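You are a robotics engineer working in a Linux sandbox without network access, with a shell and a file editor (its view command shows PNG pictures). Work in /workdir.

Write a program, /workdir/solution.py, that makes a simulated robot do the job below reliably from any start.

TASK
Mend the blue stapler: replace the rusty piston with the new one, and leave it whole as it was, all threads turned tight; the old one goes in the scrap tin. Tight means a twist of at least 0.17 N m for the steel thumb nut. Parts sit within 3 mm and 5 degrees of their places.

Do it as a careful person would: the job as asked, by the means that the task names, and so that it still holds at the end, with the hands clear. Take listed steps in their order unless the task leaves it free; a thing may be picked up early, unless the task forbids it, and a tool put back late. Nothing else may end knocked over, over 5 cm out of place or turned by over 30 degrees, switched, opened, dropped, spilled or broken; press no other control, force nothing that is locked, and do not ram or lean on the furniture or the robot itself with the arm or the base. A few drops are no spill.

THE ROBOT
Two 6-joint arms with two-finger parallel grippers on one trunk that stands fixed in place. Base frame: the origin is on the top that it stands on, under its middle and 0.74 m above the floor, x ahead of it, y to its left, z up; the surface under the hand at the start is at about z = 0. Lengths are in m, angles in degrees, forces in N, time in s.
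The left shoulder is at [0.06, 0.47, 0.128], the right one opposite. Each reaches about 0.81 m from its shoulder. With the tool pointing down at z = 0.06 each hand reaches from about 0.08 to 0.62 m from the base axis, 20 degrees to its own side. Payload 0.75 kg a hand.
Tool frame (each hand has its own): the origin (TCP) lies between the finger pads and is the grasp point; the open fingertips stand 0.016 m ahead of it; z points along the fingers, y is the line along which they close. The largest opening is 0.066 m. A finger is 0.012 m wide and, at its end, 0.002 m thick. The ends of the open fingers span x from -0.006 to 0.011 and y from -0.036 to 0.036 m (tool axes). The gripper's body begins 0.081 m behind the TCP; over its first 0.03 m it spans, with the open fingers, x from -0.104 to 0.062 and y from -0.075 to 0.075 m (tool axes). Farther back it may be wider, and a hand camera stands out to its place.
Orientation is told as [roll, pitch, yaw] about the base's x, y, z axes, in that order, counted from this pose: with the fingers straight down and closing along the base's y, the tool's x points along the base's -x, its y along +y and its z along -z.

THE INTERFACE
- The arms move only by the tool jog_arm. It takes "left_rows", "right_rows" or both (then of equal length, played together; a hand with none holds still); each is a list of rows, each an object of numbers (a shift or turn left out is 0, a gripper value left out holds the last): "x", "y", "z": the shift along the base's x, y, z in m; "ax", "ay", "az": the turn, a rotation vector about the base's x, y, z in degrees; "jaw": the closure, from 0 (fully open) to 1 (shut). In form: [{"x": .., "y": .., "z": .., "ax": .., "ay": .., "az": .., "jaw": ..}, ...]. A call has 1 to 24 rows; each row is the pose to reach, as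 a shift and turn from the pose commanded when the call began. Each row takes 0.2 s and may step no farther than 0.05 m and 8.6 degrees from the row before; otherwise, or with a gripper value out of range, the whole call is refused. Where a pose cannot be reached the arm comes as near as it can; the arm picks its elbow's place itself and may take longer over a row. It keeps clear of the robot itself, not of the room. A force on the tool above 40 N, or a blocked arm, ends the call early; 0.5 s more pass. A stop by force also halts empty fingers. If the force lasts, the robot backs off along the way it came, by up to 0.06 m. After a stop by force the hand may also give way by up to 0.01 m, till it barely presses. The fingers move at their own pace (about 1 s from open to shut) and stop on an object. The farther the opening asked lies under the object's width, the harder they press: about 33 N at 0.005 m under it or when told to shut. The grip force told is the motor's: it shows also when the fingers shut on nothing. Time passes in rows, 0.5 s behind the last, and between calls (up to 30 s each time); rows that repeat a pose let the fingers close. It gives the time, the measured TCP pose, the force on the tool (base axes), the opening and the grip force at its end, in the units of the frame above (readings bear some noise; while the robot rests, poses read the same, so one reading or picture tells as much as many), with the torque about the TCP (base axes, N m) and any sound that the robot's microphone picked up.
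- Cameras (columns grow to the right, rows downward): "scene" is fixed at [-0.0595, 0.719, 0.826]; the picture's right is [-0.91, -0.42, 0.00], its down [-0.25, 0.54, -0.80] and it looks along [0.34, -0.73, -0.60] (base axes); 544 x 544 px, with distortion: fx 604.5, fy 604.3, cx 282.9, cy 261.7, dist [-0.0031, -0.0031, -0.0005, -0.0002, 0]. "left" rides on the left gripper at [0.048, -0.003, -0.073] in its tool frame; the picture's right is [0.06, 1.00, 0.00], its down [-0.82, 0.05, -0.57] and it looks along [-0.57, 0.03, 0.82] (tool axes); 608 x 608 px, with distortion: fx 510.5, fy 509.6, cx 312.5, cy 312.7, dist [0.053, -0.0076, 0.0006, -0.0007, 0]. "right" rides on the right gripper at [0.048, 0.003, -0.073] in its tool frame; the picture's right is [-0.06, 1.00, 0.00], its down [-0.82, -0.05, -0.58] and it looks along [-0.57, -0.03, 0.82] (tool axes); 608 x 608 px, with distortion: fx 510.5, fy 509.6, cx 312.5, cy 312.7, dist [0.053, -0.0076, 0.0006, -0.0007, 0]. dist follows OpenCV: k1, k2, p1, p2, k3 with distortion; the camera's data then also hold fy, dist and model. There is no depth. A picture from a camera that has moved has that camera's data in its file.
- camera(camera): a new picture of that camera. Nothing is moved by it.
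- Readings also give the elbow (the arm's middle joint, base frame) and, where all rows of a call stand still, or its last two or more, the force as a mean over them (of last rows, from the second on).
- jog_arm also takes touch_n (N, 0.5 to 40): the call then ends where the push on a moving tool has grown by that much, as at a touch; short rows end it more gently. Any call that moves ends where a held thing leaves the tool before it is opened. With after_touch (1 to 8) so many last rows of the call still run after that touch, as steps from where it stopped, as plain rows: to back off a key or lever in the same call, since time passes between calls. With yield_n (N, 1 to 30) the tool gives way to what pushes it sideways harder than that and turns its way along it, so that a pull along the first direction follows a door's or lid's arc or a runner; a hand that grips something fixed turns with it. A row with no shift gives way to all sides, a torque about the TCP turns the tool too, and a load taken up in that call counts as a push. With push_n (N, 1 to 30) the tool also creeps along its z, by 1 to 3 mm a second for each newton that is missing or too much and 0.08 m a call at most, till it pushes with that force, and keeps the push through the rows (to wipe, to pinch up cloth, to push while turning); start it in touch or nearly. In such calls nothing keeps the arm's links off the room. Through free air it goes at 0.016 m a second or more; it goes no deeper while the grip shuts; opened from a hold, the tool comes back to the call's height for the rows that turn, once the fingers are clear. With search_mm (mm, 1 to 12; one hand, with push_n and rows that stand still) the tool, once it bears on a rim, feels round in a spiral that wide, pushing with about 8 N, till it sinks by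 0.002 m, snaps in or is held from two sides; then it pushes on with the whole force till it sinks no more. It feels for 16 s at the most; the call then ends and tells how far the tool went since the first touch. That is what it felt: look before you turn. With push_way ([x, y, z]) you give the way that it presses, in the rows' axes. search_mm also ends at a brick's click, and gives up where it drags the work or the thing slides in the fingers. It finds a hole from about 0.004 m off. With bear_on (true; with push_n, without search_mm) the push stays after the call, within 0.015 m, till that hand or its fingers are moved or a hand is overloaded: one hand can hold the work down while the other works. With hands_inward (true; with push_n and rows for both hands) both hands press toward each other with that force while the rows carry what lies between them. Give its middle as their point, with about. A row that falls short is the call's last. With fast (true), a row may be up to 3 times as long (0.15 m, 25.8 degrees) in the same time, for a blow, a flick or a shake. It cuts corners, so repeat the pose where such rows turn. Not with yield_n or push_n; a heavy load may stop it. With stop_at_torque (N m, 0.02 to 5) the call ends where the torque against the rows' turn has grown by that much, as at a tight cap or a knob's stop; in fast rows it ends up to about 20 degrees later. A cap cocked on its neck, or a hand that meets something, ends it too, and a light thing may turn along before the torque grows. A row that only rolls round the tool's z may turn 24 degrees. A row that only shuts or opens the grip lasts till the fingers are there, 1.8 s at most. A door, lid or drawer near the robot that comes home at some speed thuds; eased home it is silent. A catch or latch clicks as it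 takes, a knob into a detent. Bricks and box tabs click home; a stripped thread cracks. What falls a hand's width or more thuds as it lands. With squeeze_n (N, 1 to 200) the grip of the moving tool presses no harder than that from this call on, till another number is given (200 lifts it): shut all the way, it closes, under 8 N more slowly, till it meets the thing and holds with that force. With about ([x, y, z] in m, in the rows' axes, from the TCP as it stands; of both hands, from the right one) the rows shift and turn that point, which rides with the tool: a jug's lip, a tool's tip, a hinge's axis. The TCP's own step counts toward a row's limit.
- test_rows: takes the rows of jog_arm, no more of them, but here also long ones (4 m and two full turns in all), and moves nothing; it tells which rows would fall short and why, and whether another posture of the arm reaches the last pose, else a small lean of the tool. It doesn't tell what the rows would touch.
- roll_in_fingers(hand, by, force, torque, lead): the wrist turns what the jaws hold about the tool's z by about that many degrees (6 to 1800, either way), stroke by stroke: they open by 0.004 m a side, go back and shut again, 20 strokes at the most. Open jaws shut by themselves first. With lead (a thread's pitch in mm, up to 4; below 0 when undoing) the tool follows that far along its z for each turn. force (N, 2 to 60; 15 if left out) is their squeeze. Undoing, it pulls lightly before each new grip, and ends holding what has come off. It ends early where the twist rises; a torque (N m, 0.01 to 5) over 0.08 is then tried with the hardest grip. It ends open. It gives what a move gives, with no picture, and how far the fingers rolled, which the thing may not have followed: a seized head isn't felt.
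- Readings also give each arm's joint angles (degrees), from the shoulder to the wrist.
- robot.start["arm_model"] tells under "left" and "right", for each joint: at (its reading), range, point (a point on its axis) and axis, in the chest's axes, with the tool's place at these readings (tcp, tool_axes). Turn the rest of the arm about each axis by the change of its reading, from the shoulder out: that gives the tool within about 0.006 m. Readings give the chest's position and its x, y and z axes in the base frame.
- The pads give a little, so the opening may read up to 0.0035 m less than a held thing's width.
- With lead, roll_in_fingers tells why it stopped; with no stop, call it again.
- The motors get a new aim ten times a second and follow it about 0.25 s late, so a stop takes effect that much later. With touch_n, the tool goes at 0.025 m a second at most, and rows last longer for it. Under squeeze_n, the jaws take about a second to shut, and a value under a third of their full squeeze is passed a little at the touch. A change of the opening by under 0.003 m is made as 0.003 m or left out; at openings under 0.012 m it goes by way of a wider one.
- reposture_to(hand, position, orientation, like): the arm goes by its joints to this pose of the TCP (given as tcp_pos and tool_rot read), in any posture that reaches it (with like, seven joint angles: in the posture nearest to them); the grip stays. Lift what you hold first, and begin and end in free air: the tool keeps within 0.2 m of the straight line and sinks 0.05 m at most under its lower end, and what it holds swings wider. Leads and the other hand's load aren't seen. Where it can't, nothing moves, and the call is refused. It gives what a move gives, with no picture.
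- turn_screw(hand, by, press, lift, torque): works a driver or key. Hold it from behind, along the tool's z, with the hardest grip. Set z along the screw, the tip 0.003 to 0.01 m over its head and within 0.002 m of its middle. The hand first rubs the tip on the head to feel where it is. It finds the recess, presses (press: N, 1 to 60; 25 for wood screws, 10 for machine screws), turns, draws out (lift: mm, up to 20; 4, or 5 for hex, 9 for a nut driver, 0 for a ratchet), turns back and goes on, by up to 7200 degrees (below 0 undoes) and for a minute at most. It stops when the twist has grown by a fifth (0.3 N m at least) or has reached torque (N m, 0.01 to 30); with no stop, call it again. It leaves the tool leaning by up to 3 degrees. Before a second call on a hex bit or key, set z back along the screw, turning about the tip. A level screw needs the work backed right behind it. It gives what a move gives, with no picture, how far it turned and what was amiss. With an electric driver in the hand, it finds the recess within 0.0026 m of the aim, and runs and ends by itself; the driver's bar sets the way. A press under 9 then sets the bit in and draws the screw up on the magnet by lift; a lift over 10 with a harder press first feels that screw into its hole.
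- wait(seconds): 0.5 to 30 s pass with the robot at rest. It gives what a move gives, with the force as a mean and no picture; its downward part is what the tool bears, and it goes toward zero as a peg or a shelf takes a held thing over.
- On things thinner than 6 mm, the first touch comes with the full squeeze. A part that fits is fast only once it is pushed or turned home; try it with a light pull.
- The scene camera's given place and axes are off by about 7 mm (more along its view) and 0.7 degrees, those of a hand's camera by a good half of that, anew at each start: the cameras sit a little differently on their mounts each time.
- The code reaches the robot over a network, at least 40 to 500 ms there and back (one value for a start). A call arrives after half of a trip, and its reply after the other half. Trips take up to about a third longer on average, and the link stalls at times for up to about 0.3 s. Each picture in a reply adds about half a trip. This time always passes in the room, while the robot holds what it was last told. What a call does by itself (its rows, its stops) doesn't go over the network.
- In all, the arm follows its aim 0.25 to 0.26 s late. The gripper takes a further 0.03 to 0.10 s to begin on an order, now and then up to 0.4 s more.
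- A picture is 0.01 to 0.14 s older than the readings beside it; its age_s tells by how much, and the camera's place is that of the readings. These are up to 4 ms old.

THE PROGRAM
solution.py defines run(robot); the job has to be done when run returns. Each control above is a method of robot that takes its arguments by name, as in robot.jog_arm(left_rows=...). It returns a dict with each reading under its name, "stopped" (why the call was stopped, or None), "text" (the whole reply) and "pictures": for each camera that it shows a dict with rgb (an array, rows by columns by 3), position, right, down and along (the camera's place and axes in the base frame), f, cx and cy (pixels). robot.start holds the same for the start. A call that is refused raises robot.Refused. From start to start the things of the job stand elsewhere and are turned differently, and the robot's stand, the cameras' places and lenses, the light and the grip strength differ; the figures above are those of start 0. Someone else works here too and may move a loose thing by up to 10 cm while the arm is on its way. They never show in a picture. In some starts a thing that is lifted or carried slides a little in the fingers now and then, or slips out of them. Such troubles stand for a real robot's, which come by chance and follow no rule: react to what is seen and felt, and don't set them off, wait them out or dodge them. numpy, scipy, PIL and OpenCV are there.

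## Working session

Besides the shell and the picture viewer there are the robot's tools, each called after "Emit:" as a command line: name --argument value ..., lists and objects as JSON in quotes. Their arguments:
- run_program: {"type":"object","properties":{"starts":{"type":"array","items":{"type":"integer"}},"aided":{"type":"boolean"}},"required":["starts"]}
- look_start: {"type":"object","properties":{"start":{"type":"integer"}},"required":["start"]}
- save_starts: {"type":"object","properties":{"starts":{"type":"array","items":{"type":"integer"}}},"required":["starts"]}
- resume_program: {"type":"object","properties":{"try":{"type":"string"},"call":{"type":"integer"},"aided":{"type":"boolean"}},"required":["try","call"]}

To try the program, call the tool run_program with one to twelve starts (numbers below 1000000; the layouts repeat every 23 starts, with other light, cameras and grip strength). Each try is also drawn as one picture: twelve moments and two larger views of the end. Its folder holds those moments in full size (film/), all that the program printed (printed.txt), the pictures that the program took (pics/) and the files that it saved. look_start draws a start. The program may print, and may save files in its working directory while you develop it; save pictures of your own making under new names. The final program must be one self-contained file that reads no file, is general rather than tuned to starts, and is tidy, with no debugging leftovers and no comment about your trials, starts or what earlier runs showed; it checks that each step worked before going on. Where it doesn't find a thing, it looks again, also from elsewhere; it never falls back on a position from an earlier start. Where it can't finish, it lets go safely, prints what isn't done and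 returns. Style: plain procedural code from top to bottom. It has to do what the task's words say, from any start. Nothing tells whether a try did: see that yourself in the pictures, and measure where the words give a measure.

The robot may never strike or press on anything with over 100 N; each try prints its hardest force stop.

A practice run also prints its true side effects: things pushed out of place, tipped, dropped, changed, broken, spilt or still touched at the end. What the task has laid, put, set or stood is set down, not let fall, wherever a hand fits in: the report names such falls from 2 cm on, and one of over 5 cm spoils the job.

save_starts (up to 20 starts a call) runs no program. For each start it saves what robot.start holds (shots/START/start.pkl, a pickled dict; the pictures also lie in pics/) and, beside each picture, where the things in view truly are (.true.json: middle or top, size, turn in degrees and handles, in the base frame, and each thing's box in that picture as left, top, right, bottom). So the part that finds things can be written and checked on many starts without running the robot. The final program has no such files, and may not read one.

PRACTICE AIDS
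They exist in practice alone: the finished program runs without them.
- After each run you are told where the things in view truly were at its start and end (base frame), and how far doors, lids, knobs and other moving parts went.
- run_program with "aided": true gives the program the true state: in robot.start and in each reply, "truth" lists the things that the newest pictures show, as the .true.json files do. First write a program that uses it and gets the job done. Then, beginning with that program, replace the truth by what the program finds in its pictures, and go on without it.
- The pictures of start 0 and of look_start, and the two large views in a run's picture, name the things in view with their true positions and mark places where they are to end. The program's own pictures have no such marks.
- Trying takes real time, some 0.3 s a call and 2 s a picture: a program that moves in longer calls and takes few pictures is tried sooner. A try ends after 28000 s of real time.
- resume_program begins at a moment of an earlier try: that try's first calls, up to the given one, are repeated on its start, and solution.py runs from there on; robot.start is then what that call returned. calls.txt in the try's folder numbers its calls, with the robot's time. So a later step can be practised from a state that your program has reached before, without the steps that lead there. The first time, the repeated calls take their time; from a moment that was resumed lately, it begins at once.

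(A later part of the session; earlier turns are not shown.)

```bash
cd /workdir; cat src/10_head.py src/20_shapes.py src/30_match.py
```

```text
"""Mend the blue stapler: change its piston and put it together again, with the right arm.

Lengths are in mm and angles in degrees, except where the robot is spoken to.
The hand camera is matched against the edges of the known things. That tells where they
are, and it calibrates the arm's joints and the camera's mount as the work goes on.
"""
import cv2
import numpy as np
from scipy.spatial import ConvexHull
from scipy.spatial.transform import Rotation

S = {}  # all that is known in this run
UP = np.array([0.0, 0.0, 1.0])


class Mishap(Exception):
    """Something went wrong in a step, which may be tried again."""


class Unfinished(Exception):
    """A step cannot be done."""


# ---------------------------------------------------------------- poses

def turn(vector):
    return cv2.Rodrigues(np.radians(np.asarray(vector, float)))[0]


def turn_of(matrix):
    return Rotation.from_matrix(matrix[:3, :3]).as_rotvec(degrees=True)


def pose(place=(0, 0, 0), axes=np.eye(3)):
    matrix = np.eye(4)
    matrix[:3, :3], matrix[:3, 3] = axes, place
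    return matrix


def small(six):
    return pose(six[:3], turn(six[3:]))


def flat(x, y, yaw, z=0.0):
    return pose((x, y, z), turn((0, 0, yaw)))


def inverse(matrix):
    return pose(-matrix[:3, :3].T @ matrix[:3, 3], matrix[:3, :3].T)


def apply(matrix, points):
    return np.asarray(points, float) @ matrix[:3, :3].T + matrix[:3, 3]


def shifted(matrix, shift):
    return pose(matrix[:3, 3] + shift, matrix[:3, :3])


def unit(vectors):
    return vectors / (np.linalg.norm(vectors, axis=-1, keepdims=True) + 1e-12)


def heading(matrix):
    return np.degrees(np.arctan2(matrix[1, 0], matrix[0, 0]))


def tilt(matrix):
    return np.degrees(np.arccos(np.clip(matrix[2, 2], -1, 1)))


def wrapped(angle, period=360.0):
    return (angle + period / 2) % period - period / 2


def tool_axes(yaw, lean=0.0, roll=0.0):
    """Fingers down and closing across the heading yaw, with the wrist leaning back by lean."""
    return turn((0, 0, yaw)) @ turn((0, -lean, 0)) @ turn((roll, 0, 0)) @ np.diag([-1.0, 1.0, -1.0])


# ---------------------------------------------------------------- shapes of the things

def line(a, b, step):
    """Samples along an edge: place, direction and spacing of each."""
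    a, b = np.array(a, float), np.array(b, float)
    length = np.linalg.norm(b - a)
    count = max(int(length / step), 2)
    share = (np.arange(count)[:, None] + 1) / (count + 1)
    return np.c_[a + share * (b - a), np.tile((b - a) / length, (count, 1)), np.full(count, length / count)]


def outline(corners, z, step):
    return np.vstack([line((*a, z), (*b, z), step) for a, b in zip(corners, np.roll(corners, -1, 0))])


def rim(radius, z, middle=(0, 0), step=1.5):
    count = max(int(2 * np.pi * radius / step), 12)
    angle = np.arange(count) * 2 * np.pi / count
    c, s, one = np.cos(angle), np.sin(angle), np.ones(count)
    return np.c_[middle[0] + radius * c, middle[1] + radius * s, z * one, -s, c, 0 * one,
                 2 * np.pi * radius / count * one]


def oblong(x0, x1, y0, y1):
    return np.array([(x0, y0), (x1, y0), (x1, y1), (x0, y1)], float)


def rounded(half_x, half_y, radius):
    angle = np.radians(np.linspace(0, 90, 7))
    quarter = np.c_[half_x + radius * (np.cos(angle) - 1), half_y + radius * (np.sin(angle) - 1)]
    return np.vstack([quarter, quarter[::-1] * (-1, 1), -quarter, quarter[::-1] * (1, -1)])


def block(xs, ys, zs, step):
    """Points that fill a box."""
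    rows = [np.linspace(low, high, int(np.ceil((high - low) / step)) + 1) for low, high in (xs, ys, zs)]
    return np.stack(np.meshgrid(*rows), -1).reshape(-1, 3)


def hull(points):
    """A convex solid: its planes and its corners."""
    found = ConvexHull(points)
    return np.unique(found.equations.round(6), axis=0), np.asarray(points, float)[found.vertices]


def prism(corners, z0, z1):
    return hull([(x, y, z) for x, y in corners for z in (z0, z1)])


def drum(radius, z0, z1, middle=(0, 0)):
    return prism(rim(radius, 0, middle, radius / 2.6)[:, :2], z0, z1)


def shape(edges=(), solids=(), rods=()):
    """Edges to match, solids that hide things, and upright rods (x, y, radius, z0, z1) seen by their flanks."""
    return {"edges": np.vstack([np.zeros((0, 7)), *edges]), "solids": list(solids), "rods": list(rods)}


def turned(*profile):
    """A round part, by the radius and height of each of its rims."""
    walls = [(a, b) for a, b in zip(profile, profile[1:]) if a[1] != b[1]]
    return shape([rim(*corner) for corner in profile],
                 [hull(np.vstack([rim(radius, z, step=radius / 2.6)[:, :3] for radius, z in wall])) for wall in walls],
                 [(0, 0, *a, b[1]) for a, b in walls if a[0] == b[0]])


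BOARD_TOP, BLOCK_TOP, HEAD_TOP, COVER_TOP, STUD_TOP = 12.0, 62.0, 157.0, 181.0, 193.0
STUDS = [(0.0, 34.1), (0.0, -34.1)]
HOLES = [(40.0, -259.0), (40.0, -331.0)]
QUARTER = [(26.0, 25.0), (23.3, 35.0), (16.0, 42.3), (6.0, 45.0)]
HALF = QUARTER + [(-x, y) for x, y in QUARTER[::-1]]
OVAL = np.array(HALF + [(-x, -y) for x, y in HALF])
STOPS = ([oblong(x - 5.7, x + 5.7, y - 9.7, y + 9.7) for x in (-62.5, 62.5) for y in (18.5, -128.5)]
         + [oblong(x - 9.7, x + 9.7, y - 5.7, y + 5.7) for x in (-18.6, 18.6) for y in (62.5, -172.5)])
BOARD_PLAN, BLOCK_PLAN, PLATE_PLAN = oblong(-170, 130, -390, 290), oblong(20, 60, -351, -239), oblong(-54.2, 54.2, -165, 55)

# The board and the stapler have their origin on the table, under the bore; y runs from the handle to the nose.
BOARD = shape(
    [outline(BOARD_PLAN, BOARD_TOP, 10), outline(BLOCK_PLAN, BLOCK_TOP, 3), rim(7.4, BLOCK_TOP, HOLES[1], 3)]
    + [outline(stop, 23.8, 3) for stop in STOPS],
    [prism(BLOCK_PLAN, BOARD_TOP, BLOCK_TOP)])
STAPLER = shape(
    [outline(PLATE_PLAN, 20.7, 6), outline(rounded(25.15, 45.2, 22.3), HEAD_TOP, 2)]
    + [rim(2, STUD_TOP, stud) for stud in STUDS] + [rim(16.25, HEAD_TOP), rim(18.6, HEAD_TOP)],
    [prism(OVAL, 135, HEAD_TOP), drum(26, 65, 135), prism(oblong(-20, 20, -165, 0), 88, 132),
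     prism(oblong(-13, 13, -185, 10), 21, 60), prism(oblong(-11, 11, -160, -130), 60, 90),
     prism(oblong(-8, 8, -195, -165), 102, 118), prism(oblong(-28, 28, -120, -45), 21, 50)]
    + [drum(2.7, HEAD_TOP, STUD_TOP, stud) for stud in STUDS],
    [(*stud, *part) for stud in STUDS for part in ((2.73, 160, 175), (2.9, 180, 190))])
GROUND = shape(solids=[prism(oblong(-600, 600, -700, 700), -20, 0), prism(BOARD_PLAN, 0, BOARD_TOP),
                       prism(PLATE_PLAN, BOARD_TOP, 20.7), prism(oblong(150, 600, -700, 700), 0, 260)]
               + [prism(stop, BOARD_TOP, 23.8) for stop in STOPS])  # with a wall where the leaflet stands
TRUNK = shape(solids=[drum(55, 0, 700)])

# The loose things have their origin in the middle of their foot. An upright one is matched by its upper edges.
COVER = shape([outline(OVAL, 24, 2), outline(OVAL, 0, 2)], [prism(OVAL, 0, 24)])
VALVE = turned((6.85, 0), (14.7, 0), (16, 7), (19, 7), (19, 19.05), (6.85, 19.05))
NUT = turned((3.3, 0), (7, 0), (7, 4), (11.9, 4), (12.5, 5), (12.5, 13), (11.9, 14.1), (3.3, 14.1))
PISTON = turned((15.5, 44.1), (15.5, 53.2), (5.9, 53.2), (5.9, 84))
BLADE = shape([line((-4.8, y, 0), (4.8, y, 0), 0.7) for y in (-1, 1)]
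              + [line((x, 0, 0), (x, 0, 42), 1.5) for x in (-5.5, 5.5)], [prism(oblong(-5.3, 5.3, -1, 1), 0, 44)])
TIN = shape([outline(rounded(49.5, 69.5, 7), 25, 4)],
            [prism(oblong(-50, 50, -70, 70), 0, 4)] + [prism(oblong(x - 2, x + 2, -70, 70), 0, 24) for x in (-48, 48)]
            + [prism(oblong(-50, 50, y - 2, y + 2), 0, 24) for y in (-68, 68)])
UPRIGHT_COVER = shape([outline(OVAL, 24, 2)], [prism(OVAL * 1.03, 0, 24)])
UPRIGHT_VALVE = shape([rim(18.85, 19.05), rim(6.7, 19.05)], [drum(19.3, 6, 19)])
UPRIGHT_NUT = shape([rim(11.9, 14.1), rim(3.25, 14.1)], [drum(12.3, 4, 14)])
UPRIGHT_PISTON = shape([rim(15.55, 53.2), rim(5, 84.1, step=1)], [drum(15.5, 44, 53), drum(5.9, 53, 83.5)],
                       [(0, 0, 5.93, 56, 82)])

# For each loose thing: its two shapes, the height of its middle, and the pitches at which it comes to rest.
NUTS, PISTONS = ("near nut", "far nut"), ("old piston", "new piston")
LOOSE = {name: dict(zip(("upright", "whole", "middle", "rests"), row)) for names, *row in (
    (NUTS, UPRIGHT_NUT, NUT, 9, (0, 90, 180)),
    (["cover"], UPRIGHT_COVER, COVER, 12, (0,)),
    (["valve"], UPRIGHT_VALVE, VALVE, 13, (0, 90, 180)),
    (PISTONS, UPRIGHT_PISTON, PISTON, 72, (108,)),
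    (["tin"], TIN, TIN, 12, (0,))) for name in names}

# For each part: where its foot sits, the height of its foot when it first meets what guides it there,
# how far over its foot the fingertips take it, and its width there, with the opening and squeeze for it.
PARTS = {name: dict(zip(("seat", "entry", "tips", "width", "opening", "squeeze"), row)) for name, *row in (
    ("near nut", (*STUDS[1], COVER_TOP), STUD_TOP, 4.5, 24.3, 34, 20),
    ("far nut", (*STUDS[0], COVER_TOP), STUD_TOP, 4.5, 24.3, 34, 20),
    ("cover", (0, 0, HEAD_TOP), STUD_TOP, 8, 51.5, 66, 25),
    ("valve", (0, 0, 150), 174, 9.5, 37.2, 50, 20),
    ("old piston", (0, 0, 90), 132, 70, 10.4, 24, 200),
    ("new piston", (0, 0, 90), 132, 71.5, 10.4, 22, 200))}
THREAD = 6.0  # how far a nut rises till it is free; one turn is one mm


def finger_shape(side):
    """One finger of the shut hand, in the tool's frame."""
    mirror = np.array([1, side, 1])
    back, front = np.array([-1.6, 0, 16.3]), np.array([8.0, 0.1, 16.5])
    edges = [line(a * mirror, b * mirror, 2) for a, b in
             ((back, front), (back, np.array([-23.9, 6.3, -45])), (np.array([8.6, 2.4, 15]), np.array([16.4, 20.6, -25])))]
    body = np.array([(-2.2, -0.4, 16.8), (8.5, -0.4, 16.8), (-2.2, 2.5, 16.8), (9, 2.8, 16.8),
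                     (-14, -0.4, -60), (30, -0.4, -60), (-14, 16, -60), (32, 16, -60)])
    slide = np.array([(x, y, z) for x in (-14, 18) for y in (3, 70) for z in (-70, -38)])
    return shape(edges), shape(solids=[hull(body * mirror), hull(slide * mirror)])


FINGER_EDGES, FINGER_BODIES = zip(finger_shape(-1), finger_shape(1))

# Points all over a finger of the shut hand, and over the gripper's rail, bracket, camera and wrist.
FINGER_POINTS = np.vstack([
    block((-2 - 0.42 * k, 8.5 + 0.28 * k), (0, 2.5 + 0.5 * k), (16.5 - k, 16.5 - k), 4 + k / 8)
    for k in (0, 4, 8, 12, 17, 22, 28, 35, 43, 52, 62, 72, 82)])
BODY_POINTS = np.vstack([block(*ranges, 14) for ranges in (
    ((-35, 45), (-75, 75), (-111, -70)), ((-104, -35), (-28, 28), (-140, -95)),
    ((34, 66), (-22, 22), (-111, -56)), ((-35, 35), (-35, 35), (-240, -111)))])


# ---------------------------------------------------------------- matching shapes to a picture

def camera_pose(picture):
    axes = Rotation.from_matrix(np.array([picture["right"], picture["down"], picture["along"]]).T).as_matrix()
    return pose(1000 * np.array(picture["position"]), axes)


def pixels(picture, points):
    """Where points given in the camera's frame show in its picture."""
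    x, y = np.moveaxis(points[..., :2] / np.maximum(points[..., 2:], 1.0), -1, 0)
    k1, k2, p1, p2, k3 = picture.get("dist", np.zeros(5))
    r2 = np.minimum(x * x + y * y, 2.0)
    bulge = 1 + r2 * (k1 + r2 * (k2 + r2 * k3))
    u = x * bulge + 2 * p1 * x * y + p2 * (r2 + 2 * x * x)
    v = y * bulge + 2 * p2 * x * y + p1 * (r2 + 2 * y * y)
    return np.stack([picture["cx"] + picture["f"] * u, picture["cy"] + picture.get("fy", picture["f"]) * v], -1)


def inside(picture, spots, margin=5):
    height, width = picture["rgb"].shape[:2]
    return ((spots > margin) & (spots < np.array([width, height]) - 1 - margin)).all(-1)


def read_at(image, spots):
    grid = spots.reshape(-1, 2).astype(np.float32)
    count = len(grid)
    grid = np.resize(grid, (count // 1024 + 1, 1024, 2))
    values = cv2.remap(image, grid, None, cv2.INTER_LINEAR, borderMode=cv2.BORDER_REPLICATE)
    return values.reshape(-1, *image.shape[2:])[:count].reshape(spots.shape[:-1] + image.shape[2:])


def last_cover(points, things):
    """The share of the way from each point to the origin at which the last thing is left; 0 where there is none."""
    covered = np.zeros(len(points))
    for form, place in things:
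        back = inverse(place)
        local, eye = apply(back, points), back[:3, 3]
        for planes, _ in form["solids"]:
            at_point = local @ planes[:, :3].T + planes[:, 3] + 0.4
            rise = planes[:, :3] @ eye + planes[:, 3] + 0.4 - at_point
            cut = -at_point / np.where(np.abs(rise) < 1e-9, 1e-9, rise)
            enters = np.where(rise <= -1e-9, cut, 0).max(1).clip(0)
            leaves = np.where(rise > -1e-9, cut, 1).min(1).clip(max=1)
            covered = np.maximum(covered, leaves * (enters < leaves))
    return covered


def edges_seen(form, place):
    """A shape's edges together with the flanks of its rods as the camera sees them."""
    edges, eye = [form["edges"]], inverse(place)[:3, 3]
    for x, y, radius, z0, z1 in form["rods"]:
        away = np.hypot(eye[0] - x, eye[1] - y)
        if away > 1.5 * radius:
            for side in (-1, 1):
                angle = np.arctan2(eye[1] - y, eye[0] - x) + side * np.arccos(radius / away)
                foot = (x + radius * np.cos(angle), y + radius * np.sin(angle))
                edges.append(line((*foot, z0), (*foot, z1), 1.5))
    return np.vstack(edges)


def samples(picture, forms, places, blockers):
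    """The edge samples in view: whose they are, their own place, pixel, normal and weight."""
    edges = [edges_seen(form, place) for form, place in zip(forms, places)]
    owner = np.concatenate([np.full(len(e), i) for i, e in enumerate(edges)])
    points = np.vstack([apply(place, e[:, :3]) for e, place in zip(edges, places)])
    along = np.vstack([e[:, 3:6] @ place[:3, :3].T for e, place in zip(edges, places)])
    edges = np.vstack(edges)
    spots = pixels(picture, points)
    along = (pixels(picture, points + 0.1 * along) - spots) * 10 * edges[:, 6:]
    keep = (points[:, 2] > 20) & inside(picture, spots)
    keep[keep] = last_cover(points[keep], list(zip(forms, places)) + blockers) == 0
    normal = unit(along[keep])[:, ::-1] * (-1, 1)
    weight = np.minimum(np.linalg.norm(along[keep], axis=1) / 8, 1)
    return owner[keep], edges[keep, :3], spots[keep], normal, weight


def edge_maps(picture):
    """For each of eight directions, how far each pixel is from an edge of that direction."""
    if "maps" not in picture:
        soft = cv2.GaussianBlur(np.sqrt(picture["rgb"].astype(np.float32) + 12) * 22, (0, 0), 1.3)
        gx, gy = cv2.Sobel(soft, cv2.CV_32F, 1, 0), cv2.Sobel(soft, cv2.CV_32F, 0, 1)
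        found = cv2.Canny(gx.astype(np.int16), gy.astype(np.int16), 11, 22, L2gradient=True) > 0
        angle = np.degrees(np.arctan2(2 * (gx * gy).sum(2), (gx * gx - gy * gy).sum(2))) / 2
        picture["maps"] = np.array([
            cv2.distanceTransform(np.uint8(~(found & (np.abs(wrapped(angle - 22.5 * k, 180)) < 19))), cv2.DIST_L2, 3)
            for k in range(8)])
    return picture["maps"]


def closeness(picture, spots, normal, width):
    """From 0 to 1: how near each spot is to an edge that runs its way."""
    maps = edge_maps(picture)
    way = np.round(np.degrees(np.arctan2(normal[..., 1], normal[..., 0])) / 22.5).astype(int) % 8
    column = np.round(spots[..., 0]).astype(int).clip(0, maps.shape[2] - 1)
    row = np.round(spots[..., 1]).astype(int).clip(0, maps.shape[1] - 1)
    near = 1 / (1 + (maps[way, row, column] / width) ** 2)
    return np.where(inside(picture, spots, 0), near, 0.25)


def rough_step(picture, spots, normal, weight, slope):
    """Search, in units of the uncertainty, for the step that lays most samples on edges."""
    some = slice(None, None, len(spots) // 220 + 1)
    spots, normal, weight, slope = spots[some], normal[some], weight[some], slope[some]
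    _, size, ways = np.linalg.svd(slope.reshape(-1, slope.shape[2]), full_matrices=False)
    size = size / np.sqrt(len(spots))
    ways, size = ways[size > 0.5], size[size > 0.5]
    if not len(size) or size[0] < 1.3:
        return np.zeros(slope.shape[2])
    moves = (slope @ ways.T).reshape(-1, len(size)).T
    random = np.random.default_rng(0)
    tries = random.normal(size=(int(np.clip(150 * size[0], 600, 5000)), len(size))) * 1.3
    tries[0] = 0
    width = np.clip(size[0] / 4, 2, 8)
    for _ in range(7):
        near = closeness(picture, spots + (tries @ moves).reshape(len(tries), -1, 2), normal, width)
        score = near @ weight / weight.sum() - 0.004 * (tries ** 2).sum(1)
        best = tries[np.argsort(-score)[:40]]
        scatter = random.normal(size=(15 * len(best), len(size))) * np.minimum(0.7 * width / size, 0.6)
        tries = np.vstack([best, np.repeat(best, 15, 0) + scatter])
        width = max(0.7 * width, 1.5)
    return best[0] @ ways


def edge_offsets(picture, spots, normal, reach):
    """How far along its normal each sample is from the picture's edge, and whether there is one."""
    if "soft" not in picture:
        picture["soft"] = cv2.GaussianBlur(picture["rgb"].astype(np.float32), (0, 0), 0.8)
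    steps = np.arange(-reach - 1, reach + 1.1, 0.5)
    along = normal[:, ::-1] * (-1, 1)
    across = spots[:, None] + steps[:, None] * normal[:, None]
    colours = sum(read_at(picture["soft"], across + k * along[:, None]) for k in (-2, 0, 2)) / 3
    rise = np.linalg.norm(colours[:, 2:] - colours[:, :-2], axis=2)
    before, at, after, steps = rise[:, :-2], rise[:, 1:-1], rise[:, 2:], steps[2:-2]
    peak = (at >= before) & (at >= after) & (at > 1.5 + 0.012 * colours[:, 2:-2].mean(2))
    merit = peak * np.sqrt(at) * np.exp(-(steps / reach) ** 2)
    pick = np.arange(len(spots)), merit.argmax(1)
    bend = np.minimum(before[pick] - 2 * at[pick] + after[pick], -1e-6)
    return steps[pick[1]] + 0.25 * (before[pick] - after[pick]) / bend, peak[pick]


def match(picture, forms, places_at, mean, spread, blockers=(), rough=True, noise=1.5):
    """Adjust numbers (mean, with the covariance spread) till the shapes at places_at(numbers) fit the picture.

    Gives the numbers, their new covariance, and for each shape the share of its edges that fit and their amount.
    """
    values, vectors = np.linalg.eigh(spread)
    root = vectors * np.sqrt(values.clip(1e-12))
    step, certainty = np.zeros(len(mean)), np.eye(len(mean))
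    for reach in ([0, 0] if rough else []) + [4, 3, 2.5, 2, 2]:
        places = places_at(mean + root @ step)
        owner, points, spots, normal, weight = samples(picture, forms, places, list(blockers))
        if len(spots) < 8:
            return mean, spread, np.zeros(len(forms)), np.zeros(len(forms))
        slope = np.zeros((len(spots), 2, len(mean)))
        for k in range(len(mean)):
            nudged = np.array(places_at(mean + root @ step + 1e-3 * root[:, k]))[owner]
            moved = np.einsum("nij,nj->ni", nudged[:, :3, :3], points) + nudged[:, :3, 3]
            slope[:, :, k] = (pixels(picture, moved) - spots) / 1e-3
        if reach == 0:
            scale = 0.3 if step.any() else 1.0
            step = step + scale * rough_step(picture, spots, normal, weight, scale * slope)
            continue
        offset, found = edge_offsets(picture, spots, normal, reach)
        slope = np.einsum("ni,nik->nk", normal, slope)
        change = np.zeros(len(mean))
        for _ in range(4):
            miss = offset - slope @ change
            trust = found * weight / (1 + (miss / (0.4 * reach)) ** 2) / noise ** 2
            certainty = np.eye(len(mean)) + slope.T @ (slope * trust[:, None])
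            change = np.linalg.solve(certainty, slope.T @ (trust * offset) - step)
        step = step + change
    amount = np.bincount(owner, weight, len(forms))
    fitting = np.bincount(owner, weight * (found & (np.abs(miss) < 1.2)), len(forms))
    return mean + root @ step, root @ np.linalg.solve(certainty, root.T), fitting / (amount + 1e-9), amount
```

```bash
cd /workdir; cat src/40_arm.py src/45_move.py src/50_see.py
```

```text
# ---------------------------------------------------------------- the arm's geometry

JOINTS = [0, 1, 3, 4, 5, 6]
# The calibration: joint zeros, camera mount, what those two miss nearby, the board,
# the stapler's play on it, and how far each part is off its seat (x, y, yaw, z).
ZEROS, MOUNT, NEARBY, PLACE, PLAY = (slice(a, b) for a, b in ((0, 6), (6, 12), (12, 18), (18, 21), (21, 24)))
OFF = {name: slice(24 + 4 * k, 28 + 4 * k) for k, name in enumerate(PARTS)}
DOUBT = np.array([1.2, 0.7, 0.7, 2.2, 1.0, 2.5, 3, 3, 7, 0.5, 0.5, 0.5, 0.7, 0.7, 0.7, 0.15, 0.15, 0.15,
                  12, 12, 1.2, 0.3, 0.3, 0.15] + 2 * [0.05, 0.05, 0, 0.05] + 4 * [0.2, 0.2, 0.3, 0.05])


def learn_arm(start):
    model = start["arm_model"]["right"]
    chest = pose(1000 * np.array(start["chest position"]), np.array(start["chest axes"]).T)
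    S["rest"] = np.array(model["at"])[JOINTS]
    S["limits"] = np.array(model["range"])[JOINTS]
    S["pivots"] = apply(chest, 1000 * np.array(model["point"])[JOINTS])
    S["axes"] = unit(np.array(model["axis"])[JOINTS] @ chest[:3, :3].T)
    axes = Rotation.from_matrix(chest[:3, :3] @ np.array(model["tool_axes"]).T).as_matrix()
    S["tool"] = pose(apply(chest, 1000 * np.array(model["tcp"])), axes)
    S["mount"] = inverse(S["tool"]) @ camera_pose(start["pictures"]["right"])
    S["x"], S["spread"] = np.zeros(len(DOUBT)), np.diag(DOUBT ** 2)
    S["q"] = S["aim"] = S["rest"].copy()
    S["seen from"] = S["tool"]
    S["width"] = 1000 * start["right_width"]


def chain(q):
    """The tool's pose at these joint angles, with each joint's pivot and axis."""
    link, pivots, axes = np.eye(4), [], []
    for pivot, axis, angle in zip(S["pivots"], S["axes"], q - S["rest"]):
        pivots.append(apply(link, pivot))
        axes.append(link[:3, :3] @ axis)
        about = turn(axis * angle)
        link = link @ pose(pivot - about @ pivot, about)
    return link @ S["tool"], np.array(pivots), np.array(axes)


def angles_for(goal, q):
    """The joint angles near q that bring the tool to a pose, and by how much they miss it."""
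    change = np.zeros(6)
    for _ in range(40):
        q = q + change
        tool, pivots, axes = chain(q)
        error = np.r_[goal[:3, 3] - tool[:3, 3], 3 * turn_of(goal @ inverse(tool))]
        if np.linalg.norm(error) < 0.002:
            break
        slope = np.c_[np.radians(np.cross(axes, tool[:3, 3] - pivots)), 3 * axes].T
        change = np.linalg.solve(slope.T @ slope + 0.002 * np.eye(6), slope.T @ error)
        change *= min(1, 20 / np.abs(change).max())
    return q, np.linalg.norm(error)


def hand(x=None, q=None):
    """Where the tool truly is."""
    x = S["x"] if x is None else x
    tool = chain((S["q"] if q is None else q) + x[ZEROS])[0]
    return pose(tool[:3, 3] + x[NEARBY][:3], turn(x[NEARBY][3:]) @ tool[:3, :3])


def readings_for(goal, q=None):
    """The joint readings at which the tool truly has this pose, and by how much they miss it."""
    x = S["x"]
    goal = pose(goal[:3, 3] - x[NEARBY][:3], turn(-x[NEARBY][3:]) @ goal[:3, :3])
    q, miss = angles_for(goal, (S["q"] if q is None else q) + x[ZEROS])
    return q - x[ZEROS], miss


def lens(x=None):
    """The hand camera's true pose in the tool's frame."""
    return S["mount"] @ small((S["x"] if x is None else x)[MOUNT])


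def board(x=None):
    return flat(*(S["x"] if x is None else x)[PLACE])


def stapler(x=None):
    return board(x) @ flat(*(S["x"] if x is None else x)[PLAY])


def toward(place):
    """The heading from the shoulder to a place."""
    way = np.array(place) - S["pivots"][1]
    return np.degrees(np.arctan2(way[1], way[0]))


def seated(name, x=None):
    """A part's pose on the stapler. A nut counts as turned so that the hand comes straight from the shoulder."""
    place = stapler(x) @ pose(PARTS[name]["seat"]) @ flat(*(S["x"] if x is None else x)[OFF[name]])
    return pose(place[:3, 3], turn((0, 0, toward(place[:3, 3]) - 90))) if name in NUTS else place


def proud(name):
    """How far a part on the stapler stands above its seat."""
    return S["x"][OFF[name]][3]


def loosen(part, doubt):
    """Allow for a change in a part of the calibration."""
    S["spread"][part, part] += np.diag(np.square(doubt))


def forget(name, height, doubt):
    """Begin anew with a part's place on the stapler."""
    S["x"][OFF[name]] = 0, 0, 0, height
    S["spread"][OFF[name], :] = S["spread"][:, OFF[name]] = 0
    loosen(OFF[name], doubt)


def fingers(x=None):
    """The poses of the two fingers in the camera's frame."""
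    return [inverse(lens(x)) @ pose((0, side * S["width"] / 2, 0)) for side in (-1, 1)]


# ---------------------------------------------------------------- moving

# A joint comes to rest short of its aim by what it gives under the load and by its friction.
GIVE = np.array([0.0, -1.3, -0.3, 0.0, 0.0, 0.0])
DRAG = np.array([0.13, 0.95, 0.3, 0.1, 0.15, 0.17])
READY = np.array([55.0, 15.0, 70.0, 0.0, 95.0, 0.0])  # a posture with the hand over the board
EASY = np.array([[-20, -100, 28, -100, 18, -160], [83, 68, 170, 100, 120, 160]])  # the joint angles to keep within
ROW = ("x", "y", "z", "ax", "ay", "az")
TIP = 16.5  # from the grasp point to the fingertips
HOVER = 35.0  # how far short of a loose part the hand stops to look at it


def note(reply):
    """Take in the readings of a reply, and make sure that a held part is still there."""
    axes = Rotation.from_euler("xyz", reply["right_tool_rot"], degrees=True).as_matrix() @ tool_axes(0)
    read = pose(1000 * np.array(reply["right_tcp_pos"]), axes)
    S["q"] = angles_for(read, np.array(reply["right_joint angles"])[JOINTS])[0]
    S["width"] = 1000 * reply["right_width"]
    S["twist"] = -np.array(reply["right_ft_torque"]) @ axes[:, 2]
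    short = "out of reach" in reply["text"] or np.linalg.norm((commanded() - read)[:3, 3]) > 35
    if reply["stopped"] or short:
        S["aim"], S["unsure"] = S["q"].copy(), True
    if S["held"] and (S["width"] < PARTS[S["held"]]["width"] - 6 or "left the tool" in (reply["stopped"] or "")):
        name, S["held"], S["aim"], S["unsure"] = S["held"], None, S["q"] + S["give"], True
        raise Mishap(f"the {name} slipped out of the fingers")
    if short and not reply["stopped"]:
        raise Mishap("the arm fell short of its aim")
    return reply


def commanded():
    return chain(S["aim"])[0]


def restate():
    """Tell the robot its aim outright, where it is not sure that both have the same one."""
    if S["unsure"]:
        aim, S["unsure"] = commanded(), False
        angles = Rotation.from_matrix(aim[:3, :3] @ tool_axes(0)).as_euler("xyz", degrees=True)
        note(S["robot"].reposture_to(hand="right", position=(aim[:3, 3] / 1000).tolist(), orientation=angles.tolist(),
                                     like=np.insert(S["q"], 2, 0).tolist()))


def between(start, end, step=30.0, angle=7.0):
    """Evenly spaced poses on the straight way to end."""
    shift, about = end[:3, 3] - start[:3, 3], turn_of(end @ inverse(start))
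    count = int(max(np.linalg.norm(shift) / step, np.linalg.norm(about) / angle)) + 1
    return [pose(start[:3, 3] + shift * k / count, turn(about * k / count) @ start[:3, :3]) for k in range(1, count + 1)]


def jog(poses, opening=None, **options):
    """One call through poses as the motors read them, with the jaws at an opening."""
    start = commanded()
    steps = [np.r_[(p[:3, 3] - start[:3, 3]) / 1000, turn_of(p @ inverse(start))] for p in poses]
    rows = [dict(zip(ROW, step.tolist())) for step in steps]
    if opening is not None:
        rows = [dict(row, jaw=float(np.clip(1 - opening / 66, 0, 1))) for row in rows]
    reply = S["robot"].jog_arm(right_rows=rows, **options)
    for p in poses:
        S["aim"] = angles_for(p, S["aim"])[0]
    return note(reply)


def play(poses, opening=None, **options):
    """Go through poses in as many rows and calls as it takes, unless something stops the arm."""
    poses = [p for a, b in zip([commanded()] + poses, poses) for p in between(a, b, 45, 8)]
    for first in range(0, len(poses), 24):
        reply = jog(poses[first:first + 24], opening, **options)
        if reply["stopped"]:
            break
    return reply


def jaws(opening, **options):
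    return jog([commanded()], opening, **options)


def pause(seconds=0.5):
    return note(S["robot"].wait(seconds=seconds))


def allowed(q):
    return ((q > S["limits"][:, 0] + 1) & (q < S["limits"][:, 1] - 1)).all()


def angles_along(goal):
    """The joint readings for a goal and the way that each joint turns last when going straight there."""
    q, way = S["q"], np.zeros(6)
    for place in between(hand(), goal):
        before, (q, miss) = q, readings_for(place, q)
        way = np.clip(way + (q - before) / 0.3, -1, 1)
    if miss > 1 or not allowed(q):
        raise Mishap("a place is out of reach")
    return q, way


def move(goal, opening=None, step=30.0):
    """Go straight to a true pose."""
    restate()
    q, way = angles_along(goal)
    end = chain(q + S["give"] + way * DRAG)[0]
    if play(between(commanded(), end, step) + [end], opening)["stopped"]:
        pause(1)
        raise Mishap("the arm was stopped on its way")


def settle(goal, across=0.9, high=1.5, point=(0, 0, TIP)):
    """Work against the joints' friction till a point of the tool is where a goal puts it."""
    restate()
    for count in range(12):
        error, twist = apply(goal, point) - apply(hand(), point), turn_of(goal @ inverse(hand()))
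        ease = max(1, count / 5)
        if np.hypot(*error[:2]) < ease * across and abs(error[2]) < ease * high and np.linalg.norm(twist) < ease * 1.6:
            return
        tool, pivots, axes = chain(S["q"])
        slope = np.c_[np.radians(np.cross(axes, apply(tool, point) - pivots)), axes].T
        weight = np.array([1, 1, 0.5 / high, 0.7, 0.7, 0.7])
        cost = np.array([0.1, 0.1 if abs(error[2]) > high else 30, 0.4, 0.2, 0.1, 0.1])
        slope = slope * weight[:, None]
        need = np.linalg.solve(slope.T @ slope + np.diag(cost ** 2), slope.T @ (weight * np.r_[error, twist]))
        way, wanted = np.clip(need / 0.08, -1, 1), S["q"] + need
        play(2 * [chain(wanted + S["give"] + way * DRAG)[0]])
        S["give"] = S["give"] + np.clip(wanted - S["q"], -0.5, 0.5) * np.array([0.3, 0.8, 0.25, 0.3, 0.25, 0.3])
        S["give"] = np.clip(S["give"], GIVE - DRAG - 0.4, GIVE + DRAG + 0.4)


def roll(by, rise=0.0, **options):
    """Turn the tool about its own axis, while the hand rises a little."""
    start, count = commanded(), int(abs(by) / 23) + 1
    steps = np.outer(np.arange(1, count + 1) / count, np.r_[0, 0, rise / 1000, start[:3, 2] * by])
    reply = S["robot"].jog_arm(right_rows=[dict(zip(ROW, step.tolist())) for step in steps], **options)
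    S["aim"] = angles_for(shifted(start @ flat(0, 0, by), rise * UP), S["aim"] + by * np.eye(6)[5])[0]
    return note(reply)


def circle(radius, point):
    """Swing a point of the tool once round a small level circle, by the two joints that do that most exactly."""
    tool, pivots, axes = chain(S["q"])
    slope = np.radians(np.cross(axes, apply(tool, point) - pivots)).T[:2] * (1, 0, 0, 0, 1, 0)
    ring = rim(radius, 0, step=radius)[:, :2] @ np.linalg.pinv(slope).T
    play([chain(S["aim"] + change)[0] for change in ring] + [commanded()])


def tipped(place, axes):
    """The tool's pose with its fingertips at a place."""
    return pose(np.array(place) - TIP * axes[:, 2], axes)


def tips(tool):
    return apply(tool, (0, 0, TIP))


def easy(goal):
    """Whether the arm reaches a pose clear of the trunk, with its elbow and wrist well bent."""
    q, miss = readings_for(goal, READY)
    return miss < 0.1 and (q > EASY[0]).all() and (q < EASY[1]).all() and allowed(q)


def eased(goal):
    """A pose, leaned about the fingertips as little as it takes to reach it with ease."""
    axis = turn((0, 0, toward(tips(goal)))) @ (0, -1, 0)
    for lean in range(50):
        leaned = tipped(tips(goal), turn(lean * axis) @ goal[:3, :3])
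        if easy(leaned):
            return leaned
    raise Mishap("a place is out of reach")


def aloft(tool):
    """A pose, raised till the hand and its load clear the stapler."""
    level = 272 if S["held"] in PISTONS else 222
    return eased(shifted(tool, (level - tips(tool)[2]) * UP)) if tips(tool)[2] < level - 8 else tool


def travel(goal, opening=None):
    """Go to a pose by way of a height that clears the stapler."""
    swing = np.linalg.norm(turn_of(goal @ inverse(hand())))
    if np.linalg.norm((tips(goal) - tips(hand()))[:2]) > 12 or swing > 25:
        if tips(aloft(hand()))[2] > tips(hand())[2]:
            move(aloft(hand()))
        if swing > 75:
            restate()
            roll(readings_for(aloft(goal), READY)[0][5] - S["aim"][5])
        if aloft(goal) is not goal:
            move(aloft(goal))
    move(goal, opening)


# ---------------------------------------------------------------- seeing

def plan_view(picture, camera, z, xs, ys):
    """The picture laid onto the plane at height z: colours and whether they are in view; rows run along x."""
    points = np.stack(np.broadcast_arrays(xs[:, None], ys[None, :], z), -1)
    local = apply(inverse(camera), points)
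    spots = pixels(picture, local)
    return read_at(picture["rgb"].astype(np.float32), spots), inside(picture, spots, 1) & (local[..., 2] > 20)


def within(points, corners, margin=0.0):
    return ((points >= corners.min(0) - margin) & (points <= corners.max(0) + margin)).all(-1)


def find_board(picture, camera):
    """Place and heading of the brown board with the dark stapler on it, or None."""
    step, half = 6.0, 76
    xs, ys = np.arange(-400, 1100, step), np.arange(-950, 950, step)
    colours, seen = plan_view(picture, camera, BOARD_TOP, xs, ys)
    warmth = (colours[..., 0] - colours[..., 2]) / (colours.sum(-1) + 30)
    brown = np.float32(np.clip((warmth - 0.04) / 0.1, -1, 1) * seen)
    grid = np.stack(np.meshgrid(*2 * [step * np.arange(-half, half + 1)], indexing="ij"), -1)
    best = (0.3, None)
    for yaw in np.arange(-180, 180, 2.0):
        local = grid @ turn((0, 0, yaw))[:2, :2]
        pattern = 2.0 * within(local, BOARD_PLAN) - within(local, BOARD_PLAN, 40) - 3.0 * within(local, PLATE_PLAN)
        score = cv2.matchTemplate(brown, np.float32(pattern / np.abs(pattern).sum()), cv2.TM_CCORR)
        row, column = np.unravel_index(score.argmax(), score.shape)
        if score.max() > best[0]:
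            best = (score.max(), np.array([xs[row + half], ys[column + half], yaw]))
    if best[1] is None:
        return None
    return match(picture, [BOARD, STAPLER], lambda n: 2 * [inverse(camera @ small(n[3:])) @ flat(*n[:3])],
                 np.r_[best[1], np.zeros(6)], np.diag(np.array([9, 9, 1.5, 4, 4, 6, 0.4, 0.4, 0.4]) ** 2))[0][:3]


def snapshot():
    """A picture of the hand camera with the arm at rest. What was known of the nearby error fades with the way gone."""
    pause()
    picture = S["robot"].camera(camera="right")["pictures"]["right"]
    drift()
    return picture


def drift():
    way = inverse(S["seen from"]) @ chain(S["q"])[0]
    kept = np.ones(len(DOUBT))
    kept[NEARBY] = np.exp(-np.linalg.norm(way[:3, 3]) / 150 - np.linalg.norm(turn_of(way)) / 40 - 0.02)
    S["x"], S["seen from"] = S["x"] * kept, chain(S["q"])[0]
    S["spread"] = S["spread"] * np.outer(kept, kept) + np.diag((1 - kept ** 2) * DOUBT ** 2)


def eye(x=None):
    """What takes places in the base frame to the hand camera's frame."""
    return inverse(hand(x) @ lens(x))


def fixtures(x=None):
    """The things whose places belong to the calibration, by name, as shapes with their poses."""
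    found = {"board": (BOARD, board(x)), "stapler": (STAPLER, stapler(x))}
    return found | {name: (LOOSE[name]["upright"], seated(name, x)) for name in S["on"]}


def screens():
    """The fingers and what they hold, as they hide things from the hand camera."""
    held = [(LOOSE[S["held"]]["whole"], inverse(lens()) @ S["in hand"])] if S["held"] else []
    return list(zip(FINGER_BODIES, fingers())) + held


def fit_fingers(picture):
    S["x"], S["spread"], share, _ = match(picture, FINGER_EDGES, fingers, S["x"], S["spread"])
    return share.min() > 0.5


def fit_fixtures(picture):
    """Improve the calibration by a picture, and note which things were seen where they should be."""
    def places_at(x):
        view = eye(x)
        return [view @ place for _, place in fixtures(x).values()]

    forms = [form for form, _ in fixtures().values()]
    x, spread, share, amount = match(picture, forms, places_at, S["x"], S["spread"], screens())
    S["seen"] = []
    if amount.sum() > 20 and share @ amount > 0.5 * amount.sum():
        S["x"], S["spread"] = x, spread
        S["seen"] = [name for name, a, b in zip(fixtures(), share, amount) if a > 0.55 and b > 8]


def form_of(name, view):
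    """The shape to match for a loose thing that has this pose in the camera's frame."""
    return LOOSE[name]["upright" if unit(inverse(view)[:3, 3])[2] > 0.6 else "whole"]


def nudged(place, pivot, six):
    """A pose, shifted and turned about a pivot."""
    return pose(pivot) @ small(six) @ pose(-np.asarray(pivot)) @ place


def fit_held(picture):
    """Find out how the held part lies in the fingers; it may have slid along them or turned about their pads."""
    def places_at(numbers):
        return [inverse(lens()) @ nudged(S["in hand"], (0, 0, 10), numbers)]

    form = form_of(S["held"], places_at(np.zeros(6))[0])
    for doubt in 1, 3:
        spread = np.diag(np.square([2 * doubt, 0.5, 2 * doubt, 0.7, 4 * doubt, 1]))
        numbers, _, share, _ = match(picture, [form], places_at, np.zeros(6), spread, screens()[:2])
        if share[0] > (0.6 if doubt == 1 else 0.5):
            S["in hand"] = lens() @ places_at(numbers)[0]
            S["seen"].append(S["held"])
            return


def fit_blade(picture):
    """Find out by the end of its blade how the held piston is turned about its own axis."""
    def places_at(numbers):
        return 2 * [inverse(lens()) @ S["in hand"] @ nudged(np.eye(4), (0, 0, 53), numbers)]

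    spread, best = np.diag(np.square([0.3, 0.3, 0.3, 1, 1, 8])), (0.65, np.zeros(6))
    for spin in range(-90, 90, 15):
        numbers = spin * np.eye(6)[5]
        for rough in True, False:
            numbers, _, share, amount = match(picture, [BLADE, UPRIGHT_PISTON], places_at, numbers, spread,
                                              screens()[:2] + [(STAPLER, eye() @ stapler())], rough, 0.7)
        merit = share[0] - min(abs(numbers[5]) / 100, 0.1)
        if amount[0] > 6 and share[1] > 0.6 and merit > best[0]:
            best = (merit, numbers)
    S["in hand"] = lens() @ places_at(best[1])[0]


def look(blade=False):
    """Take a picture and bring the calibration and the held part's place up to date."""
    picture = snapshot()
    fit_fixtures(picture)
    if S["held"]:
        fit_held(picture)
    if S["held"] == "new piston" and blade:
        fit_blade(picture)
    return picture
```

```bash
cd /workdir; cat src/55_room.py src/57_search.py; cat dev/harness.py dev/core.py dev/ed.py
```

```text
# ---------------------------------------------------------------- room for the hand

def surroundings(but=None):
    """All that stands about, as shapes with their poses."""
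    lying = [(LOOSE[name]["whole"], board() @ place) for name, place in S["lying"].items() if name != but]
    return list(fixtures().values()) + lying + [(GROUND, board()), (TRUNK, np.eye(4))]


def floor(spots, but=None):
    """The height of what lies uppermost at spots on the board."""
    above = inverse(board() @ pose((0, 0, 1e5)))
    points = np.c_[spots[:, :2], np.full(len(spots), -1e5 - 10)]
    return (1e5 + 10) * last_cover(points, [(form, above @ place) for form, place in surroundings(but)]) - 9.6


def gap(points, things):
    """How far the points keep from the things."""
    return min((apply(inverse(place), points) @ planes[:, :3].T + planes[:, 3]).max(1).min()
               for form, place in things for planes, _ in form["solids"])


def finger_points(opening):
    return np.vstack([(FINGER_POINTS + (0, opening / 2, 0)) * (1, side, 1) for side in (-1, 1)])


def roomy(tool, opening, but=None):
    """Whether the open hand can come down to a pose and rise from it."""
    things = surroundings(but)
    return easy(tool) and all(
        gap(apply(shifted(tool, shift), finger_points(opening)), things) > 0.8
        and gap(apply(shifted(tool, shift), BODY_POINTS), things) > 5
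        for shift in [rise * UP - back * tool[:3, 2] for back in (0, HOVER) for rise in (0, 25, 60, 110)])


def corners_of(name, place):
    forms = [LOOSE[name]["whole"]] + [BLADE] * (name in PISTONS)
    return apply(place, np.vstack([corners for form in forms for _, corners in form["solids"]]))


def resting(name, spot, yaw, pitch):
    """The pose of a thing that rests on a spot."""
    place = pose(axes=turn((0, 0, yaw)) @ turn((pitch, 0, 0)))
    corners = corners_of(name, place)
    return shifted(place, spot - np.r_[(corners.min(0) + corners.max(0))[:2] / 2, corners[:, 2].min()])


# ---------------------------------------------------------------- finding loose things

RESTING, ASKEW = (3, 3, 0.3, 0.3, 0.3, 3), (3, 3, 3, 6, 6, 6)  # the doubts about a loose thing's pose


def in_view(but=None):
    """All that stands about, with its poses in the hand camera's frame."""
    view = eye()
    return [(form, view @ place) for form, place in surroundings(but)]


def fit_loose(picture, name, form, place, doubt):
    """Match a thing near a pose on the board. Gives its pose, the share of its edges that fit and their amount."""
    view, middle = eye() @ board(), apply(place, LOOSE[name]["middle"] * UP)
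    numbers, _, share, amount = match(picture, [form], lambda n: [view @ nudged(place, middle, n)],
                                      np.zeros(6), np.diag(np.square(doubt)), screens() + in_view(name))
    return nudged(place, middle, numbers), share[0] * (amount[0] > 12), amount[0]


def credible(picture, name, place):
    """Whether enough of a thing at a pose shows, by edges that run its way and belong to nothing that is known."""
    own = [LOOSE[name]["whole"]], [eye() @ board() @ place]
    _, _, spots, normal, weight = samples(picture, *own, screens() + in_view(name))
    known = np.vstack([samples(picture, *zip(*in_view(name)), screens())[2], (-99, -99)])
    fresh = np.linalg.norm(spots[:, None] - known, axis=2).min(1) > 4
    return weight @ (fresh * closeness(picture, spots, normal, 1.5)) > 0.4 * samples(picture, *own, [])[4].sum()


def guesses(name, near, radius):
    """The ways in which a lost thing may lie near a spot: an attitude, a patch of places for it and a doubt."""
    half = min(radius, 50)
    for patch in block((half - radius, radius - half), (half - radius, radius - half), (0, 0), 100):
        spots = block((-half, half), (-half, half), (0, 0), 2.5) + patch + near
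        spots[:, 2] = floor(spots, name)
        spots = spots[(spots[:, 2] < BLOCK_TOP + 1) | (np.abs(spots[:, 2] - 170) < 15) & (name != "tin")]
        for pitch in LOOSE[name]["rests"]:
            span = 360 if pitch % 180 else 180 if name in ("cover", "tin") else 1
            for yaw in np.arange(0, span, 6) - 90 * (span > 1):
                yield resting(name, np.zeros(3), yaw, pitch), spots, RESTING
    guides = [(*PARTS[name]["seat"], PARTS[name]["entry"])] if name in PARTS else []
    for x, y, low, high in guides + [(*hole, 20, 20) for hole in HOLES if name == "new piston"]:
        if np.abs(near[:2] - (x, y)).max() < radius + 25:
            yield np.eye(4), block((x, x), (y, y), (low, high), 2), RESTING
            for lean in block((-21, 21), (-21, 21), (0, 0), 7):
                yield pose(axes=turn(lean)), block((x - 9, x + 9), (y - 9, y + 9), (low, high), 3), ASKEW


def finds(picture, name, near, radius, least):
    """The poses near a spot of the board at which at least a share of a thing's edges fit a picture, the best first."""
    view, form, middle = eye() @ board(), LOOSE[name]["whole"], LOOSE[name]["middle"] * UP
    options, found = [], []
    for attitude, places, doubt in guesses(name, near, radius):
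        places = places[inside(picture, pixels(picture, apply(view, places + apply(attitude, middle))))]
        if len(places):
            _, points, _, normal, _ = samples(picture, [form], [view @ shifted(attitude, places.mean(0))], [])
            some = slice(None, None, len(points) // 50 + 1)
            spots = pixels(picture, apply(view, apply(attitude, points[some]) + places[:, None]))
            score = closeness(picture, spots, normal[some], 2.5).sum(1) / (len(normal[some]) + 3)
            options += [(score[k], shifted(attitude, places[k]), doubt) for k in np.argsort(-score)[:8]]
    options.sort(key=lambda option: -option[0])
    for _ in range(40):
        if options:
            _, guess, doubt = options[0]
            options = [option for option in options if option[2] != doubt or option[1][:3, 2] @ guess[:3, 2] < 0.9
                       or np.linalg.norm(apply(option[1], middle) - apply(guess, middle)) > 8]
            place, share, amount = fit_loose(picture, name, form, guess, doubt)
            if share > least and credible(picture, name, place):
                found.append(((share - 0.5) * amount, place))
    return [place for _, place in sorted(found, key=lambda find: -find[0])]


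def look_at(spot, yaw, height):
    """Take a picture of a spot on the board, with the fingertips at a height or as little above it as there is room."""
    target = apply(board(), np.r_[spot[:2], min(floor(spot[None])[0], height - 60)])
    for level in np.arange(max(height, 275 * bool(S["held"])), 340, 30):
        for lean in sorted(range(-30, 35, 5), key=abs):
            tool = tipped(level * UP, board()[:3, :3] @ tool_axes(yaw, lean))
            start, ray = apply(tool @ lens(), (0, 0, 0)), (tool @ lens())[:3, :3] @ (0, -0.15, 1)
            tool = shifted(tool, target - start - ray * (target - start)[2] / ray[2])
            if roomy(tool, 66):
                travel(tool, None if S["held"] else 66)
                return look()
    return look()


def search(name, near):
    """Look for a thing from ever farther round a spot of the board, till a closer look bears a find out."""
    spots = sorted(block((-220, 100), (-380, 220), (0, 0), 120), key=lambda spot: np.linalg.norm((spot - near)[:2]))
    for yaw, least in (90, 0.73), (50, 0.66):
        checked = []
        for spot in [near, *spots]:
            for guess in finds(look_at(spot, yaw, 240), name, spot, 150, 0.6)[:4]:
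                corners = corners_of(name, guess)
                middle, height = corners.mean(0), corners[:, 2].max() + 25 + 1.2 * np.ptp(corners, axis=0).max()
                if all(np.linalg.norm(middle - other) > 15 for other in checked):
                    checked.append(middle)
                    for place in finds(look_at(middle, yaw - 20, height), name, middle, 24, least):
                        S["lying"][name] = place
                        return
    raise Unfinished(f"the {name} was not found")


def still_there(picture, name):
    """Whether a loose thing lies where it is thought to; else its place is forgotten."""
    place = S["lying"].pop(name)
    for doubt in RESTING, ASKEW:
        fitted, share, _ = fit_loose(picture, name, form_of(name, eye() @ board() @ place), place, doubt)
        if share > 0.62:
            S["lying"][name] = fitted
            return True
    return False


import core, pickle, copy, numpy as np, traceback
from core import S
LOG=[];CALLS=[]
def log(*a):
    with open('trace.txt','a') as f: print(*a,file=f)
class Logged:
    def __init__(s,robot,n=0,quiet=False): s._r=robot; s.n=n; s.start=robot.start; s.Refused=robot.Refused; s.last=robot.start; s.quiet=quiet; s.truth=None
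    def __getattr__(s,name):
        f=getattr(s._r,name)
        def g(**kw):
            s.n+=1
            r=f(**kw)
            CALLS.append(dict(n=s.n,name=name,kw=kw,r={k:v for k,v in r.items() if k!='pictures'},aim=S.get('aim',np.zeros(6)).copy()))
            if name=='camera':
                s.truth=r.get('truth')
                LOG.append(dict(n=s.n,pic={k:v for k,v in r['pictures'][kw['camera']].items()},cam=kw['camera'],truth=r.get('truth'),S=state(),r=s.last))
            else:
                if 'right_tcp_pos' in r: s.last={k:v for k,v in r.items() if k!='pictures'}
                extra=[l for l in r['text'].split('\n') if not l.startswith(('left_','right_','chest','clock')) and 'joints allow' not in l and l.strip()]
                if extra and not s.quiet: log('   !',s.n,name,r.get('clock'),extra)
            return r
        return g
def state(): return copy.deepcopy({k:v for k,v in S.items() if k!='robot'})
def checkpoint(name):
    pickle.dump((state(),S['robot'].n),open(f'ck_{name}.pkl','wb')); log('CHECKPOINT',name,S['robot'].n)
def restore(robot,run,name):
    st,n=pickle.load(open(f'/workdir/runs/{run}/ck_{name}.pkl','rb')); S.update(st); S['robot']=Logged(robot,n)
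def dump(): pickle.dump(LOG,open('log.pkl','wb')); pickle.dump(CALLS,open('calls.pkl','wb'))
def tell(tag=''):
    r=S['robot'].last; h=core.inverse(core.stapler())@core.hand()
    log(tag,'#%d t%.0f'%(S['robot'].n,r['clock']),'p',h[:3,3].round(1),'tilt',np.degrees(h[:2,2]).round(1),'yaw %.1f'%core.wrapped(core.heading(h)+180),'w %.1f g %.1f'%(S['width'],r['right_gripper_force']),'F',r['right_force'],'M',r['right_ft_torque'],'lead',(S['aim']-S['q']).round(2),'q',S['q'].round(1))
def truths(*names):
    log('      T',*['%s %s y%s t%s;'%(o['name'][-8:],np.round(1000*np.array(o['centre'])).astype(int),o.get('yaw'),o.get('tilt')) for o in S['robot'].truth or [] if 'centre' in o and any(n in o['name'] for n in names)])
def restore_log(robot,run,n):
    e=[e for e in pickle.load(open(f'/workdir/runs/{run}/log.pkl','rb')) if e['n']==n][0]
    S.update(e['S']); S['robot']=Logged(robot,n); S['robot'].last=e['r']
import sys,pickle,time,glob,os,json
sys.path.insert(0,'/workdir/dev'); sys.path.insert(0,'/workdir')
import build
from tools_mont import mont
exec(compile(build.source(),'core_src','exec'))
np.set_printoptions(precision=2,suppress=True,linewidth=200)
def overlay(picture,forms,places,blockers=(),im=None,scale=1):
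    if im is None:
        im=picture['rgb'][...,::-1].copy()
        if scale!=1: im=cv2.resize(im,None,fx=scale,fy=scale,interpolation=cv2.INTER_CUBIC)
    owner,pts,spots,normal,w=samples(picture,forms,places,list(blockers))
    if len(spots):
        off,found=edge_offsets(picture,spots,normal,2)
        for u,o,f in zip(spots,off,found):
            cv2.circle(im,tuple(int(a) for a in np.round(((u+.5)*scale-.5)*16)),16,(0,255,0) if f and abs(o)<1.2 else (0,0,255),-1,cv2.LINE_AA,4)
    return im
def wire(picture,things,im,col=(255,255,0),scale=1):
    for form,place in things:
        for planes,pts in form['solids']:
            P=apply(place,pts); P=P[P[:,2]>3]
            if len(P)<3: continue
            h=cv2.convexHull((pixels(picture,P).clip(-3000,3000)*scale).astype(np.int32)); cv2.polylines(im,[h],True,col,1)
    return im
def hidden(points,things): return last_cover(points,things)>0
def sub(path, old, new):
    path=path if path.startswith('/') else '/workdir/'+path
    s=open(path).read(); assert s.count(old)==1,(path,old,s.count(old)); open(path,'w').write(s.replace(old,new))
```

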